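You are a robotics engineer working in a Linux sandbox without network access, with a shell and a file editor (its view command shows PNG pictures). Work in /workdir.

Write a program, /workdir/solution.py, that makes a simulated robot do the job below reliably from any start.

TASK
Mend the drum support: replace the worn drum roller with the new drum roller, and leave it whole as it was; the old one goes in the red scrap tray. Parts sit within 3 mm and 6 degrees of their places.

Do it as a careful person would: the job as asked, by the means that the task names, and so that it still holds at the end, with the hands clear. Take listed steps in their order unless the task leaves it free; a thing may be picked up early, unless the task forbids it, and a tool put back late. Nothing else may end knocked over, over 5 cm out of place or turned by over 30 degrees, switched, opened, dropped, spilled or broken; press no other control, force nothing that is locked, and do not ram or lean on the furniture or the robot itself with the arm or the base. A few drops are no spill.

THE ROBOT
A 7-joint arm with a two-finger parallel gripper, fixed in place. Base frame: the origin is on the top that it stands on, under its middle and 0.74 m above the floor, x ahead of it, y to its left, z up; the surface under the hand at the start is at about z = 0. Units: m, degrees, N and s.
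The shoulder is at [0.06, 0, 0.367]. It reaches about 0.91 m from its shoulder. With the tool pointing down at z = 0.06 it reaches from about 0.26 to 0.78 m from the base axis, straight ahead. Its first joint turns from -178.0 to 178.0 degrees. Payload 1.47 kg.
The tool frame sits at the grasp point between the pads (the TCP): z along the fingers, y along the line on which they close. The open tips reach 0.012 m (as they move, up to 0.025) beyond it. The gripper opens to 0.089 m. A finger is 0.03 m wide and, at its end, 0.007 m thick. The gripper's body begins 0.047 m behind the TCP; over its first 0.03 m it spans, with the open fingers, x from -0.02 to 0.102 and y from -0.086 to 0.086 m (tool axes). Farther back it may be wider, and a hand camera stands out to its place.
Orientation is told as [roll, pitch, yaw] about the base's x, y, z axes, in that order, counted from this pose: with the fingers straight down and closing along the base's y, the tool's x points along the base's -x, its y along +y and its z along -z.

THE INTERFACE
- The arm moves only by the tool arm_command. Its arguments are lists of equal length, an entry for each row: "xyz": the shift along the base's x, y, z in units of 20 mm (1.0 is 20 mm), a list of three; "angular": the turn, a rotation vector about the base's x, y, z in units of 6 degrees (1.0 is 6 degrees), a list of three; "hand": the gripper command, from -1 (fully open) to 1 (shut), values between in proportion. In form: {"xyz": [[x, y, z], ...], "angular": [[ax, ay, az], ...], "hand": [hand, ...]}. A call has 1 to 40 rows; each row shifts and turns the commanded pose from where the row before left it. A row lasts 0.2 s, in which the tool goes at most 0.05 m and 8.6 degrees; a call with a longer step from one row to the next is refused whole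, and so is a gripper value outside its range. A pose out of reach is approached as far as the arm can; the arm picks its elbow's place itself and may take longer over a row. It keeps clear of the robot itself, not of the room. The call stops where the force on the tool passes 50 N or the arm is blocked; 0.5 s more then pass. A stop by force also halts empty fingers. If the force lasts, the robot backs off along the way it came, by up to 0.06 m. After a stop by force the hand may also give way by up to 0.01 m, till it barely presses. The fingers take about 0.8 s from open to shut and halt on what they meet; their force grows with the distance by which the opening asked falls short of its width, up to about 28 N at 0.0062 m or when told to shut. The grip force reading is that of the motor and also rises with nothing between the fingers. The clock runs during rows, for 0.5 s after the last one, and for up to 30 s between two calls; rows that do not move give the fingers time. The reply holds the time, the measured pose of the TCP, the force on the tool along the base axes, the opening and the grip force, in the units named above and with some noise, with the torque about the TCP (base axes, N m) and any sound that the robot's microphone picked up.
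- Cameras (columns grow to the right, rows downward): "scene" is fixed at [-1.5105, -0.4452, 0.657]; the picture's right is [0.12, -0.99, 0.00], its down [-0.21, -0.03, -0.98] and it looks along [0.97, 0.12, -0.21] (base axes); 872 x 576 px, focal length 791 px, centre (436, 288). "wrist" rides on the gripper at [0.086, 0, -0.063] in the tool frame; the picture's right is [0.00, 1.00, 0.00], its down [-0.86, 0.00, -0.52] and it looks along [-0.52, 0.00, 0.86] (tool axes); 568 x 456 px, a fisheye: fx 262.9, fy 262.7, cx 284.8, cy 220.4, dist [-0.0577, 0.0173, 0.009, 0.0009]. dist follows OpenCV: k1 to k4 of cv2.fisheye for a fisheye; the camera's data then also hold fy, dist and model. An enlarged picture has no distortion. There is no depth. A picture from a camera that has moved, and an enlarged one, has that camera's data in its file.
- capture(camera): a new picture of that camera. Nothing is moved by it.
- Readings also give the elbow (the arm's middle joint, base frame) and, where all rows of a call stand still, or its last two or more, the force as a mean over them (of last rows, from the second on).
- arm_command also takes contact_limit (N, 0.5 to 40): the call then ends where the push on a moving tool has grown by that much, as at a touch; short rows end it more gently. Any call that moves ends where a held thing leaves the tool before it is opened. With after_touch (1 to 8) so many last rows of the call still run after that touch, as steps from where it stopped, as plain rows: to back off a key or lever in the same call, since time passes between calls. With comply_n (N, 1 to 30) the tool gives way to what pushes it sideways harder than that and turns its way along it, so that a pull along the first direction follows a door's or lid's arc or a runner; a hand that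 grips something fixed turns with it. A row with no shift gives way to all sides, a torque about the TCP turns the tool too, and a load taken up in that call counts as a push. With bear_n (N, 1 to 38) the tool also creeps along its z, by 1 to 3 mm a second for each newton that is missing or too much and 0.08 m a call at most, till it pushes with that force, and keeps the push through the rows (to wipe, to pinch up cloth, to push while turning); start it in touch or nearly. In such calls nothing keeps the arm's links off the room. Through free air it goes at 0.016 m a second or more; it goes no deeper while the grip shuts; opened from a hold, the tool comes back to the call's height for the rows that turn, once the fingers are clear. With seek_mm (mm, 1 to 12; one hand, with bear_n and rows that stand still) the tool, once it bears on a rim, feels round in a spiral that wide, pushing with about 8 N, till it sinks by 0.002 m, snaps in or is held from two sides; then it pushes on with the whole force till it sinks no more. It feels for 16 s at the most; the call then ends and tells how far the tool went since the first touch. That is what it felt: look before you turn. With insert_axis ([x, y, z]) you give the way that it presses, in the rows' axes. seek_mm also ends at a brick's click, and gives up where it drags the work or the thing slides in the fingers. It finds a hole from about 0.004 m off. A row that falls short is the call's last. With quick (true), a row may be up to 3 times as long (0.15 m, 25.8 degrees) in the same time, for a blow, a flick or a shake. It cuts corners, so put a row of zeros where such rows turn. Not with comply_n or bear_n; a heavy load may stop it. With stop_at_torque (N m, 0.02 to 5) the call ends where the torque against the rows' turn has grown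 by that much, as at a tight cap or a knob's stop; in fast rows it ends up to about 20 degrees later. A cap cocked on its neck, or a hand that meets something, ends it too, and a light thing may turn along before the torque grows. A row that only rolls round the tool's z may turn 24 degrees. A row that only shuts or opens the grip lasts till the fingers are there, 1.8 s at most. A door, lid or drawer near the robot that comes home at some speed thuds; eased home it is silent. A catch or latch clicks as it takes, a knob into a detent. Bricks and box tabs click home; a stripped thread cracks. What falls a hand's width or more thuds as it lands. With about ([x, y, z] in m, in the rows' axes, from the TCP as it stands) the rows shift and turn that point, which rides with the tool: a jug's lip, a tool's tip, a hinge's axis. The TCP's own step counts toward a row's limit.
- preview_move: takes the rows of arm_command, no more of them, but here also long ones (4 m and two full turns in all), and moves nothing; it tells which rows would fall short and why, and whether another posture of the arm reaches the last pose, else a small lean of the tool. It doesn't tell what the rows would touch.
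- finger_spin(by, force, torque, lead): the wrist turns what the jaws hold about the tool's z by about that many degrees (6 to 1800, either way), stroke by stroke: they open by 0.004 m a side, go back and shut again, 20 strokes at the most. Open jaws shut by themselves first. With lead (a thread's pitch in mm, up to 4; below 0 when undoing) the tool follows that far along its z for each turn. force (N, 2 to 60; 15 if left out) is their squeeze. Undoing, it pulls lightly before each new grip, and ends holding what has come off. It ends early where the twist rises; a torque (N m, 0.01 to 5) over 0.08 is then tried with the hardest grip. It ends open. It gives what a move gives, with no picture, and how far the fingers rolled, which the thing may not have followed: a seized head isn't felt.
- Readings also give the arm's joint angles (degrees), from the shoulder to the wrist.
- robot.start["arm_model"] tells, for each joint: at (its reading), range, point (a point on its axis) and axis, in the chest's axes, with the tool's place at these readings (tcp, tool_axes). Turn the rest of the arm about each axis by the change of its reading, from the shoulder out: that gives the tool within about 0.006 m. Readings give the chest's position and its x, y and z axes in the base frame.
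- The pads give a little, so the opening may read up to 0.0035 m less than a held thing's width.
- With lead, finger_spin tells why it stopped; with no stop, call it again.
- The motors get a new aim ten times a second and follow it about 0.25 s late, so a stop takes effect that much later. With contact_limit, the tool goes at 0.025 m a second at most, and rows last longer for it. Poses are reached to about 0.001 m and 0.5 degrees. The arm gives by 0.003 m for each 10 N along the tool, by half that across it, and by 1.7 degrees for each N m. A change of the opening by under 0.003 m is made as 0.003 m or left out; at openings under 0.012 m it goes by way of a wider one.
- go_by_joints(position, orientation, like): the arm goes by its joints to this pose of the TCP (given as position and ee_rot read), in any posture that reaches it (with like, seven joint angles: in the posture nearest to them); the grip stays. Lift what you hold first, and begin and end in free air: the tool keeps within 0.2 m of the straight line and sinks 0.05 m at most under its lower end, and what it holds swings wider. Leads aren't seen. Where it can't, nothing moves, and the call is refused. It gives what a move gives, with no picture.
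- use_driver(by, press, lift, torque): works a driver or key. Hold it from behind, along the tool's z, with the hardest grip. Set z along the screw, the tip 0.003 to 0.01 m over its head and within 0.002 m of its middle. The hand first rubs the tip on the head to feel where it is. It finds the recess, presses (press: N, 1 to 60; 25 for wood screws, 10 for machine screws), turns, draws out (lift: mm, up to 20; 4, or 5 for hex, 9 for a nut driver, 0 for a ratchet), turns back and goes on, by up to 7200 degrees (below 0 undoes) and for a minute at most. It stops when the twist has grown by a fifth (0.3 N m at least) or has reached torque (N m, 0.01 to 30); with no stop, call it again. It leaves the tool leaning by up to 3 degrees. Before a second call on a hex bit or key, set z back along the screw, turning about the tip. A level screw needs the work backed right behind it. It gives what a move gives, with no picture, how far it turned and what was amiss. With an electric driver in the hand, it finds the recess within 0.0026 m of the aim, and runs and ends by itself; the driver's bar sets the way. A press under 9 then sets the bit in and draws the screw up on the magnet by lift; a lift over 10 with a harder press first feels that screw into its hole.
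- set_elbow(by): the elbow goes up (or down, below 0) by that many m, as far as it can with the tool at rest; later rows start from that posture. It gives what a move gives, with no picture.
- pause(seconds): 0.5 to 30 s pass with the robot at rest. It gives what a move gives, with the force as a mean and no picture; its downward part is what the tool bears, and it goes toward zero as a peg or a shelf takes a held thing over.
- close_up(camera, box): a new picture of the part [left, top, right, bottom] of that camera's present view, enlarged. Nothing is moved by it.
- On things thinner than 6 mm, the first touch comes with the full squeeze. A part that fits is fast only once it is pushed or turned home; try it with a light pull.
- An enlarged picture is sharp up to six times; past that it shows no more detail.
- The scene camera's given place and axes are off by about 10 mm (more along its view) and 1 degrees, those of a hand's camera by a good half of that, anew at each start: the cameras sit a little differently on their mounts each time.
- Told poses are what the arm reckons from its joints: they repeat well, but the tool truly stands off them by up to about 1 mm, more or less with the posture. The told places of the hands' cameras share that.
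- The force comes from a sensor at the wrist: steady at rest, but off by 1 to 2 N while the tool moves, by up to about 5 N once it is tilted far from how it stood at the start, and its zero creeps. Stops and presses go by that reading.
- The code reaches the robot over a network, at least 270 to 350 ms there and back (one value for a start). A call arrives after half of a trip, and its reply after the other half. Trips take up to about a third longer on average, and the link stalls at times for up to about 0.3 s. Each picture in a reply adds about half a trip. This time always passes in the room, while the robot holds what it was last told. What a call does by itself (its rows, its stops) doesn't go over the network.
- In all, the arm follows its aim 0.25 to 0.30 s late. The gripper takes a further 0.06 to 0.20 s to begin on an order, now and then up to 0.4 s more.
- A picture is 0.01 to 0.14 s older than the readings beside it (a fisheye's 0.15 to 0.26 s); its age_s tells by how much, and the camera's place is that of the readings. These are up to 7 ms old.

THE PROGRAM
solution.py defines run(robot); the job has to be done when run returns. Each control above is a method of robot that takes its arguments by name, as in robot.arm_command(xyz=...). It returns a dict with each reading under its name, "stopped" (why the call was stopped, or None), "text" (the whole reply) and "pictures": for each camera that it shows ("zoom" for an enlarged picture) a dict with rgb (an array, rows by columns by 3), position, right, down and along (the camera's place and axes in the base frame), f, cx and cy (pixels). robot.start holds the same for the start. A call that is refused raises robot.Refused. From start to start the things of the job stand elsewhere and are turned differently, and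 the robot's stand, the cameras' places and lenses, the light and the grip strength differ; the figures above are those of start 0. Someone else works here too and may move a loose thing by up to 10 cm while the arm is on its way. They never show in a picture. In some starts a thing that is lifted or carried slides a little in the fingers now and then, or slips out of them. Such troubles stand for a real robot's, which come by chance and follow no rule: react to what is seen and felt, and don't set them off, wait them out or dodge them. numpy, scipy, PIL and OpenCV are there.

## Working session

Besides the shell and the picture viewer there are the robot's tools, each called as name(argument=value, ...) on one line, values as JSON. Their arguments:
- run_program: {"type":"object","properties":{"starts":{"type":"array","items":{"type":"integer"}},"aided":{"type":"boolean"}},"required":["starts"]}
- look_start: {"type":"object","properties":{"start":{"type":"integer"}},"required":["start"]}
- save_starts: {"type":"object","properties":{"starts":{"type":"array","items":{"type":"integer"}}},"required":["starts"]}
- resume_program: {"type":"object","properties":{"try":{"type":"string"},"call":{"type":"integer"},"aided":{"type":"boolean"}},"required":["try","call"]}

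Start 0 reads:
clock: 0.0
position: [0.3356, 0.4048, 0.3782]
ee_rot: [0.0, 0.0, 0.0]
wrist_force: [0.0, 0.0, 0.0]
moment: [0.0, 0.0, 0.0]
finger_gap: 0.0887
finger_force: 0.1
joint angles: [50.1, 2.3, 5.7, 105.8, -0.3, 71.9, -124.0]
elbow: [0.0971, 0.053, 0.6581]
chest position: [0.0, -0.0, 0.3671]
chest axes: [[1.0, -0.0002, 0.0], [0.0002, 1.0, 0.0], [0.0, 0.0, 1.0]]
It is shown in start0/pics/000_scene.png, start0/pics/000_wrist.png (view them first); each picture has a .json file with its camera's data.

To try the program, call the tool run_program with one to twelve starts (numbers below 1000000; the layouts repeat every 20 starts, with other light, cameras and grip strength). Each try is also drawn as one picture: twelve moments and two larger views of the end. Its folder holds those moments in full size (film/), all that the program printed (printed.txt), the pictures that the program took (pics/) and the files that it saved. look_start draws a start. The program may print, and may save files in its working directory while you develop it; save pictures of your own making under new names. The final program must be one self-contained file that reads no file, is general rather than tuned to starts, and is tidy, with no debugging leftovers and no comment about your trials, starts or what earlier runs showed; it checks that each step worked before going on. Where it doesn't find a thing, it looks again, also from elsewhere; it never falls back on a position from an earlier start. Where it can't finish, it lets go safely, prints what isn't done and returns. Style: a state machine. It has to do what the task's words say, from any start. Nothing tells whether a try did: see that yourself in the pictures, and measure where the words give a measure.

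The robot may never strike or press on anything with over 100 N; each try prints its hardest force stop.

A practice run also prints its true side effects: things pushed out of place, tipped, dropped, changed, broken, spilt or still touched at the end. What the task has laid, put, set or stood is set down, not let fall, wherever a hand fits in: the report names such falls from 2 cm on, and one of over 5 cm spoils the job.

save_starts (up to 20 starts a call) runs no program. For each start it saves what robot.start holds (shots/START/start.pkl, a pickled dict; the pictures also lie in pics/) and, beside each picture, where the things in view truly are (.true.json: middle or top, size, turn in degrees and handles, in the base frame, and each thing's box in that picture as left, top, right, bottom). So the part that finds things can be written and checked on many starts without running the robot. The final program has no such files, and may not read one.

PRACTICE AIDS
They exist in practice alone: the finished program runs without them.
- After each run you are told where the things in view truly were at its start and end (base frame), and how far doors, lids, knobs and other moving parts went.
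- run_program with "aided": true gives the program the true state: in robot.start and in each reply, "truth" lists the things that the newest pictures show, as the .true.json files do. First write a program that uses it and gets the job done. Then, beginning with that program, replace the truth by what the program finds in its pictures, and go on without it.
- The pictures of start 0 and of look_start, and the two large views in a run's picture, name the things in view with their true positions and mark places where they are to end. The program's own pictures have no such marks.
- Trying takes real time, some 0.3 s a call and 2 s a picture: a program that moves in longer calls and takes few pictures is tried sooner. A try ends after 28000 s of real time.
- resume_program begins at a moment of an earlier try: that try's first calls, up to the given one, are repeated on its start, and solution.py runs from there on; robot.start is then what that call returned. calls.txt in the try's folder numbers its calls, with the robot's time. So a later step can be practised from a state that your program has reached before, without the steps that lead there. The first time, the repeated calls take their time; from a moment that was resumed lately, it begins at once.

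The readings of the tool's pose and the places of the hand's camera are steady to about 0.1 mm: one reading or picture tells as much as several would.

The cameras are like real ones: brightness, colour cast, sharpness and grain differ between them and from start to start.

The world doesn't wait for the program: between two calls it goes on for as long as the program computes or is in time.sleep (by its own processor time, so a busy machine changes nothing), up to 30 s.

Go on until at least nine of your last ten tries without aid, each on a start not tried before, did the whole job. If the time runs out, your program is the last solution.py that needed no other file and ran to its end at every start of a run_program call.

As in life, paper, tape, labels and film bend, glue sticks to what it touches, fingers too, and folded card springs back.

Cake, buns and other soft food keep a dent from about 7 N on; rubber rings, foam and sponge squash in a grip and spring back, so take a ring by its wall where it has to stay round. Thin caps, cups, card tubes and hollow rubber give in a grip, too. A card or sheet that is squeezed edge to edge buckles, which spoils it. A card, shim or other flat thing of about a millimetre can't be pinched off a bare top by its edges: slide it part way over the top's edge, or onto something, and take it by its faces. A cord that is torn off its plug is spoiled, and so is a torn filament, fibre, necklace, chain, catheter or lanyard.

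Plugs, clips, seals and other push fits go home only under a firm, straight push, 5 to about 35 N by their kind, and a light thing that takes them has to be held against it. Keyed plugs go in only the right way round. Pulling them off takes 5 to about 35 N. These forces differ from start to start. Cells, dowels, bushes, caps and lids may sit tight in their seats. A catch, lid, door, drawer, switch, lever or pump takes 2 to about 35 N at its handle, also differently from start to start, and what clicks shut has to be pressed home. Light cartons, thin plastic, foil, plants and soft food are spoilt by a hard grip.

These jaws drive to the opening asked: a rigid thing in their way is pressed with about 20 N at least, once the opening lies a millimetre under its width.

```bash
cd /workdir; ls -laR . | head -50; cat start0/pics/*.json; nproc; python3 -V
```

```text
.:
total 16
drwxr-xr-x  4 agent agent 4096 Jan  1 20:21 .
drwxr-xr-x 22 root  root  4096 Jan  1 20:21 ..
drwxr-xr-x  2 agent agent 4096 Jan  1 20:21 pics
drwxr-xr-x  3 agent agent 4096 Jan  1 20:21 start0

./pics:
total 8
drwxr-xr-x 2 agent agent 4096 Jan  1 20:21 .
drwxr-xr-x 4 agent agent 4096 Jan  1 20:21 ..

./start0:
total 12
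drwxr-xr-x 3 agent agent 4096 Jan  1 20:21 .
drwxr-xr-x 4 agent agent 4096 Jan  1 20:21 ..
drwxr-xr-x 2 agent agent 4096 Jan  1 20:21 pics

./start0/pics:
total 1196
drwxr-xr-x 2 agent agent   4096 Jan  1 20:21 .
drwxr-xr-x 3 agent agent   4096 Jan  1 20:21 ..
-rw-r--r-- 1 agent agent    197 Jan  1  1970 000_scene.json
-rw-r--r-- 1 agent agent 793397 Jan  1  1970 000_scene.png
-rw-r--r-- 1 agent agent    269 Jan  1  1970 000_wrist.json
-rw-r--r-- 1 agent agent 411964 Jan  1  1970 000_wrist.png
{"position": [-1.5105, -0.4452, 0.657], "right": [0.123, -0.9924, 0.0], "down": [-0.2131, -0.0264, -0.9767], "along": [0.9693, 0.1201, -0.2148], "f": 791.3, "cx": 436.0, "cy": 288.0, "age_s": 0.09}{"position": [0.2491, 0.4058, 0.44], "right": [0.0024, 1.0, -0.0002], "down": [0.8549, -0.002, 0.5188], "along": [0.5188, -0.0015, -0.8549], "f": 262.9, "cx": 284.8, "cy": 220.4, "fy": 262.7, "dist": [-0.0577, 0.0173, 0.009, 0.0009], "model": "fisheye", "age_s": 0.238}2
Python 3.13.15
```

View /workdir/start0/pics/000_scene.png

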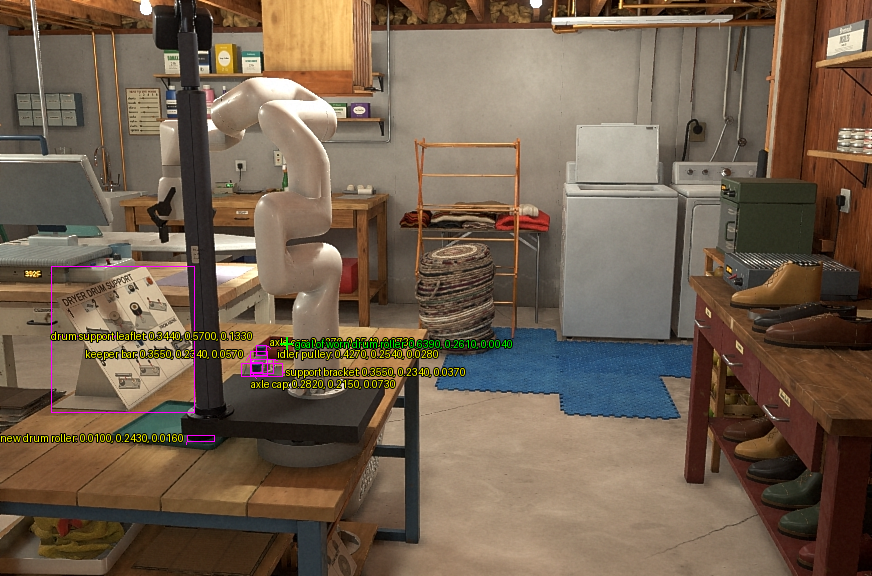

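View /workdir/start0/pics/000_wrist.png

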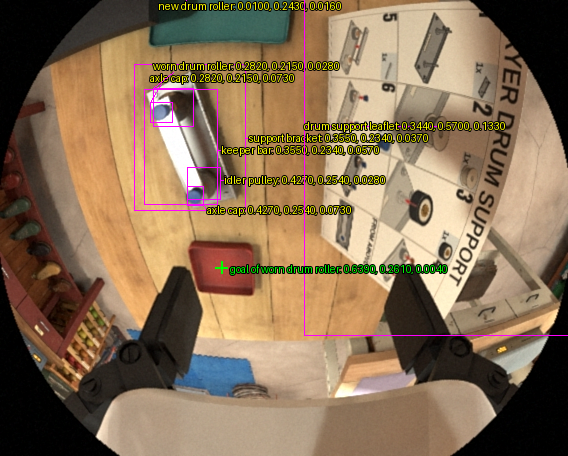

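save_starts(starts=[0,1,2,3,4,5,6,7,8,9,10,11,12,13,14,15,16,17,18,19])

```text
shots/0: start.pkl, pics/000_scene.true.json, pics/000_wrist.true.json
shots/1: start.pkl, pics/000_scene.true.json, pics/000_wrist.true.json
shots/2: start.pkl, pics/000_scene.true.json, pics/000_wrist.true.json
shots/3: start.pkl, pics/000_scene.true.json, pics/000_wrist.true.json
shots/4: start.pkl, pics/000_scene.true.json, pics/000_wrist.true.json
shots/5: start.pkl, pics/000_scene.true.json, pics/000_wrist.true.json
shots/6: start.pkl, pics/000_scene.true.json, pics/000_wrist.true.json
shots/7: start.pkl, pics/000_scene.true.json, pics/000_wrist.true.json
shots/8: start.pkl, pics/000_scene.true.json, pics/000_wrist.true.json
shots/9: start.pkl, pics/000_scene.true.json, pics/000_wrist.true.json
shots/10: start.pkl, pics/000_scene.true.json, pics/000_wrist.true.json
shots/11: start.pkl, pics/000_scene.true.json, pics/000_wrist.true.json
shots/12: start.pkl, pics/000_scene.true.json, pics/000_wrist.true.json
shots/13: start.pkl, pics/000_scene.true.json, pics/000_wrist.true.json
shots/14: start.pkl, pics/000_scene.true.json, pics/000_wrist.true.json
shots/15: start.pkl, pics/000_scene.true.json, pics/000_wrist.true.json
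shots/16: start.pkl, pics/000_scene.true.json, pics/000_wrist.true.json
shots/17: start.pkl, pics/000_scene.true.json, pics/000_wrist.true.json
shots/18: start.pkl, pics/000_scene.true.json, pics/000_wrist.true.json
shots/19: start.pkl, pics/000_scene.true.json, pics/000_wrist.true.json
```

```bash
cd /workdir; ls -R shots/0; cat shots/0/pics/*.true.json; python3 -c "
import pickle
d=pickle.load(open('shots/0/start.pkl','rb'))
for k,v in d.items():
    if k=='pictures':
        for c,p in v.items(): print(c,{a:(b if a!='rgb' else b.shape) for a,b in p.items()})
    else: print(k,v)
"
```

```text
shots/0:
pics
start.pkl

shots/0/pics:
000_scene.json
000_scene.png
000_scene.true.json
000_wrist.json
000_wrist.png
000_wrist.true.json
{"time_s": 0.0, "things": [{"name": "support bracket", "centre": [0.355, 0.234, 0.037], "size": [0.25, 0.1, 0.074], "yaw": 15.0, "tilt": 0, "foot_top_z": [0.0, 0.074], "box": [241, 363, 282, 376]}, {"name": "new drum roller", "centre": [0.01, 0.243, 0.016], "size": [0.058, 0.058, 0.024], "yaw": -6.0, "tilt": 0, "foot_top_z": [0.004, 0.028], "box": [187, 435, 214, 441]}, {"name": "idler pulley", "centre": [0.427, 0.254, 0.028], "size": [0.054, 0.054, 0.024], "yaw": 15.0, "tilt": 0, "foot_top_z": [0.016, 0.04], "box": [251, 359, 273, 373]}, {"name": "keeper bar", "centre": [0.355, 0.234, 0.057], "size": [0.19, 0.028, 0.01], "yaw": 15.0, "tilt": 0, "foot_top_z": [0.052, 0.062], "box": [250, 351, 267, 375]}, {"name": "axle cap", "centre": [0.282, 0.215, 0.073], "size": [0.026, 0.026, 0.02], "yaw": 15.0, "tilt": 0, "foot_top_z": [0.063, 0.083], "box": [251, 362, 262, 372]}, {"name": "axle cap", "centre": [0.427, 0.254, 0.073], "size": [0.026, 0.026, 0.02], "yaw": 15.0, "tilt": 0, "foot_top_z": [0.063, 0.083], "box": [256, 345, 266, 355]}, {"name":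 "worn drum roller", "centre": [0.282, 0.215, 0.028], "size": [0.058, 0.058, 0.024], "yaw": 15.0, "tilt": 0, "foot_top_z": [0.016, 0.04]}, {"name": "red scrap tray", "top": [0.639, 0.261, 0.004], "size": [0.128, 0.128], "yaw": -2.0}, {"name": "drum support leaflet", "centre": [0.344, 0.57, 0.133], "size": [0.42, 0.193, 0.265], "yaw": 0.0, "tilt": 0, "foot_top_z": [0.0, 0.265], "box": [51, 266, 194, 412]}]}{"time_s": 0.0, "things": [{"name": "support bracket", "centre": [0.355, 0.234, 0.037], "size": [0.25, 0.1, 0.074], "yaw": 15.0, "tilt": 0, "foot_top_z": [0.0, 0.074], "box": [134, 64, 245, 210]}, {"name": "new drum roller", "centre": [0.01, 0.243, 0.016], "size": [0.058, 0.058, 0.024], "yaw": -6.0, "tilt": 0, "foot_top_z": [0.004, 0.028], "box": [158, -60, 214, -15]}, {"name": "idler pulley", "centre": [0.427, 0.254, 0.028], "size": [0.054, 0.054, 0.024], "yaw": 15.0, "tilt": 0, "foot_top_z": [0.016, 0.04], "box": [187, 167, 220, 199]}, {"name": "keeper bar", "centre": [0.355, 0.234, 0.057], "size": [0.19, 0.028, 0.01], "yaw": 15.0, "tilt": 0, "foot_top_z": [0.052, 0.062], "box": [144, 89, 217, 204]}, {"name": "axle cap", "centre": [0.282, 0.215, 0.073], "size": [0.026, 0.026, 0.02], "yaw": 15.0, "tilt": 0, "foot_top_z": [0.063, 0.083], "box": [150, 102, 172, 122]}, {"name": "axle cap", "centre": [0.427, 0.254, 0.073], "size": [0.026, 0.026, 0.02], "yaw": 15.0, "tilt": 0, "foot_top_z": [0.063, 0.083], "box": [187, 186, 203, 205]}, {"name": "worn drum roller", "centre": [0.282, 0.215, 0.028], "size": [0.058, 0.058, 0.024], "yaw": 15.0, "tilt": 0, "foot_top_z": [0.016, 0.04], "box": [153, 88, 193, 126]}, {"name": "red scrap tray", "top": [0.639, 0.261, 0.004], "size": [0.128, 0.128], "yaw": -2.0}, {"name": "drum support leaflet", "centre": [0.344, 0.57, 0.133], "size": [0.42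, 0.193, 0.265], "yaw": 0.0, "tilt": 0, "foot_top_z": [0.0, 0.265], "box": [304, -61, 572, 335]}]}stopped None
text clock: 0.0
position: [0.3356, 0.4048, 0.3782]
ee_rot: [0.0, 0.0, 0.0]
wrist_force: [0.0, 0.0, 0.0]
moment: [0.0, 0.0, 0.0]
finger_gap: 0.0887
finger_force: 0.1
joint angles: [50.1, 2.3, 5.7, 105.8, -0.3, 71.9, -124.0]
elbow: [0.0971, 0.053, 0.6581]
chest position: [0.0, -0.0, 0.3671]
chest axes: [[1.0, -0.0002, 0.0], [0.0002, 1.0, 0.0], [0.0, 0.0, 1.0]]
clock 0.0
position [0.3356, 0.4048, 0.3782]
ee_rot [0.0, 0.0, 0.0]
wrist_force [0.0, 0.0, 0.0]
moment [0.0, 0.0, 0.0]
finger_gap 0.0887
finger_force 0.1
joint angles [50.1, 2.3, 5.7, 105.8, -0.3, 71.9, -124.0]
elbow [0.0971, 0.053, 0.6581]
chest position [0.0, -0.0, 0.3671]
chest axes [[1.0, -0.0002, 0.0], [0.0002, 1.0, 0.0], [0.0, 0.0, 1.0]]
scene {'position': array([-1.5105, -0.4452,  0.657 ]), 'right': array([ 0.123 , -0.9924,  0.    ]), 'down': array([-0.2131, -0.0264, -0.9767]), 'along': array([ 0.9693,  0.1201, -0.2148]), 'f': 791.3, 'cx': 436.0, 'cy': 288.0, 'age_s': 0.09, 'rgb': (576, 872, 3)}
wrist {'position': array([0.2491, 0.4058, 0.44  ]), 'right': array([ 2.4e-03,  1.0e+00, -2.0e-04]), 'down': array([ 0.8549, -0.002 ,  0.5188]), 'along': array([ 0.5188, -0.0015, -0.8549]), 'f': 262.9, 'cx': 284.8, 'cy': 220.4, 'fy': 262.7, 'dist': array([-0.0577,  0.0173,  0.009 ,  0.0009]), 'model': 'fisheye', 'age_s': 0.238, 'rgb': (456, 568, 3)}
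arm_model {'at': [50.13, 2.32, 5.75, 105.79, -0.27, 71.89, -124.0], 'range': [[-175.0, 175.0], [-116.0, 118.0], [-175.0, 175.0], [-3.0, 181.0], [-175.0, 175.0], [-95.0, 178.0], [-175.0, 175.0]], 'point': [[0.06, 0.0, 0.0], [0.06, 0.0, 0.0], [0.0676, 0.0091, 0.2928], [0.097, 0.0525, 0.2907], [0.2931, 0.342, 0.2579], [0.2931, 0.342, 0.2579], [0.3357, 0.405, 0.1609]], 'axis': [[0.0, 0.0, 1.0], [-0.7675, 0.641, 0.0], [0.026, 0.0311, 0.9992], [-0.8278, 0.561, 0.0041], [0.5322, 0.7875, -0.3107], [-0.8286, 0.5598, -0.0005], [0.0005, -0.0002, -1.0]], 'slides': [False, False, False, False, False, False, False], 'tcp': [0.3357, 0.405, 0.0111], 'tool_axes': [[-1.0, 0.0006, -0.0005], [0.0006, 1.0, -0.0002], [0.0005, -0.0002, -1.0]]}
```

```bash
cd /workdir; python3 -c "
import pickle, numpy as np, cv2
for part in range(2):
  ims=[]
  for s in range(part*10,part*10+10):
    d=pickle.load(open(f'shots/{s}/start.pkl','rb'))
    im=d['pictures']['wrist']['rgb'][:,:,::-1].copy()
    im=cv2.resize(im,(568,456))
    cv2.putText(im,str(s),(10,30),0,1,(0,255,255),2)
    ims.append(im)
  ims+= [np.zeros_like(im)]*2
  cv2.imwrite(f'/tmp/w{part}.png',np.vstack([np.hstack(ims[i*3:i*3+3]) for i in range(4)]))
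"
```

```text
(no output)
```

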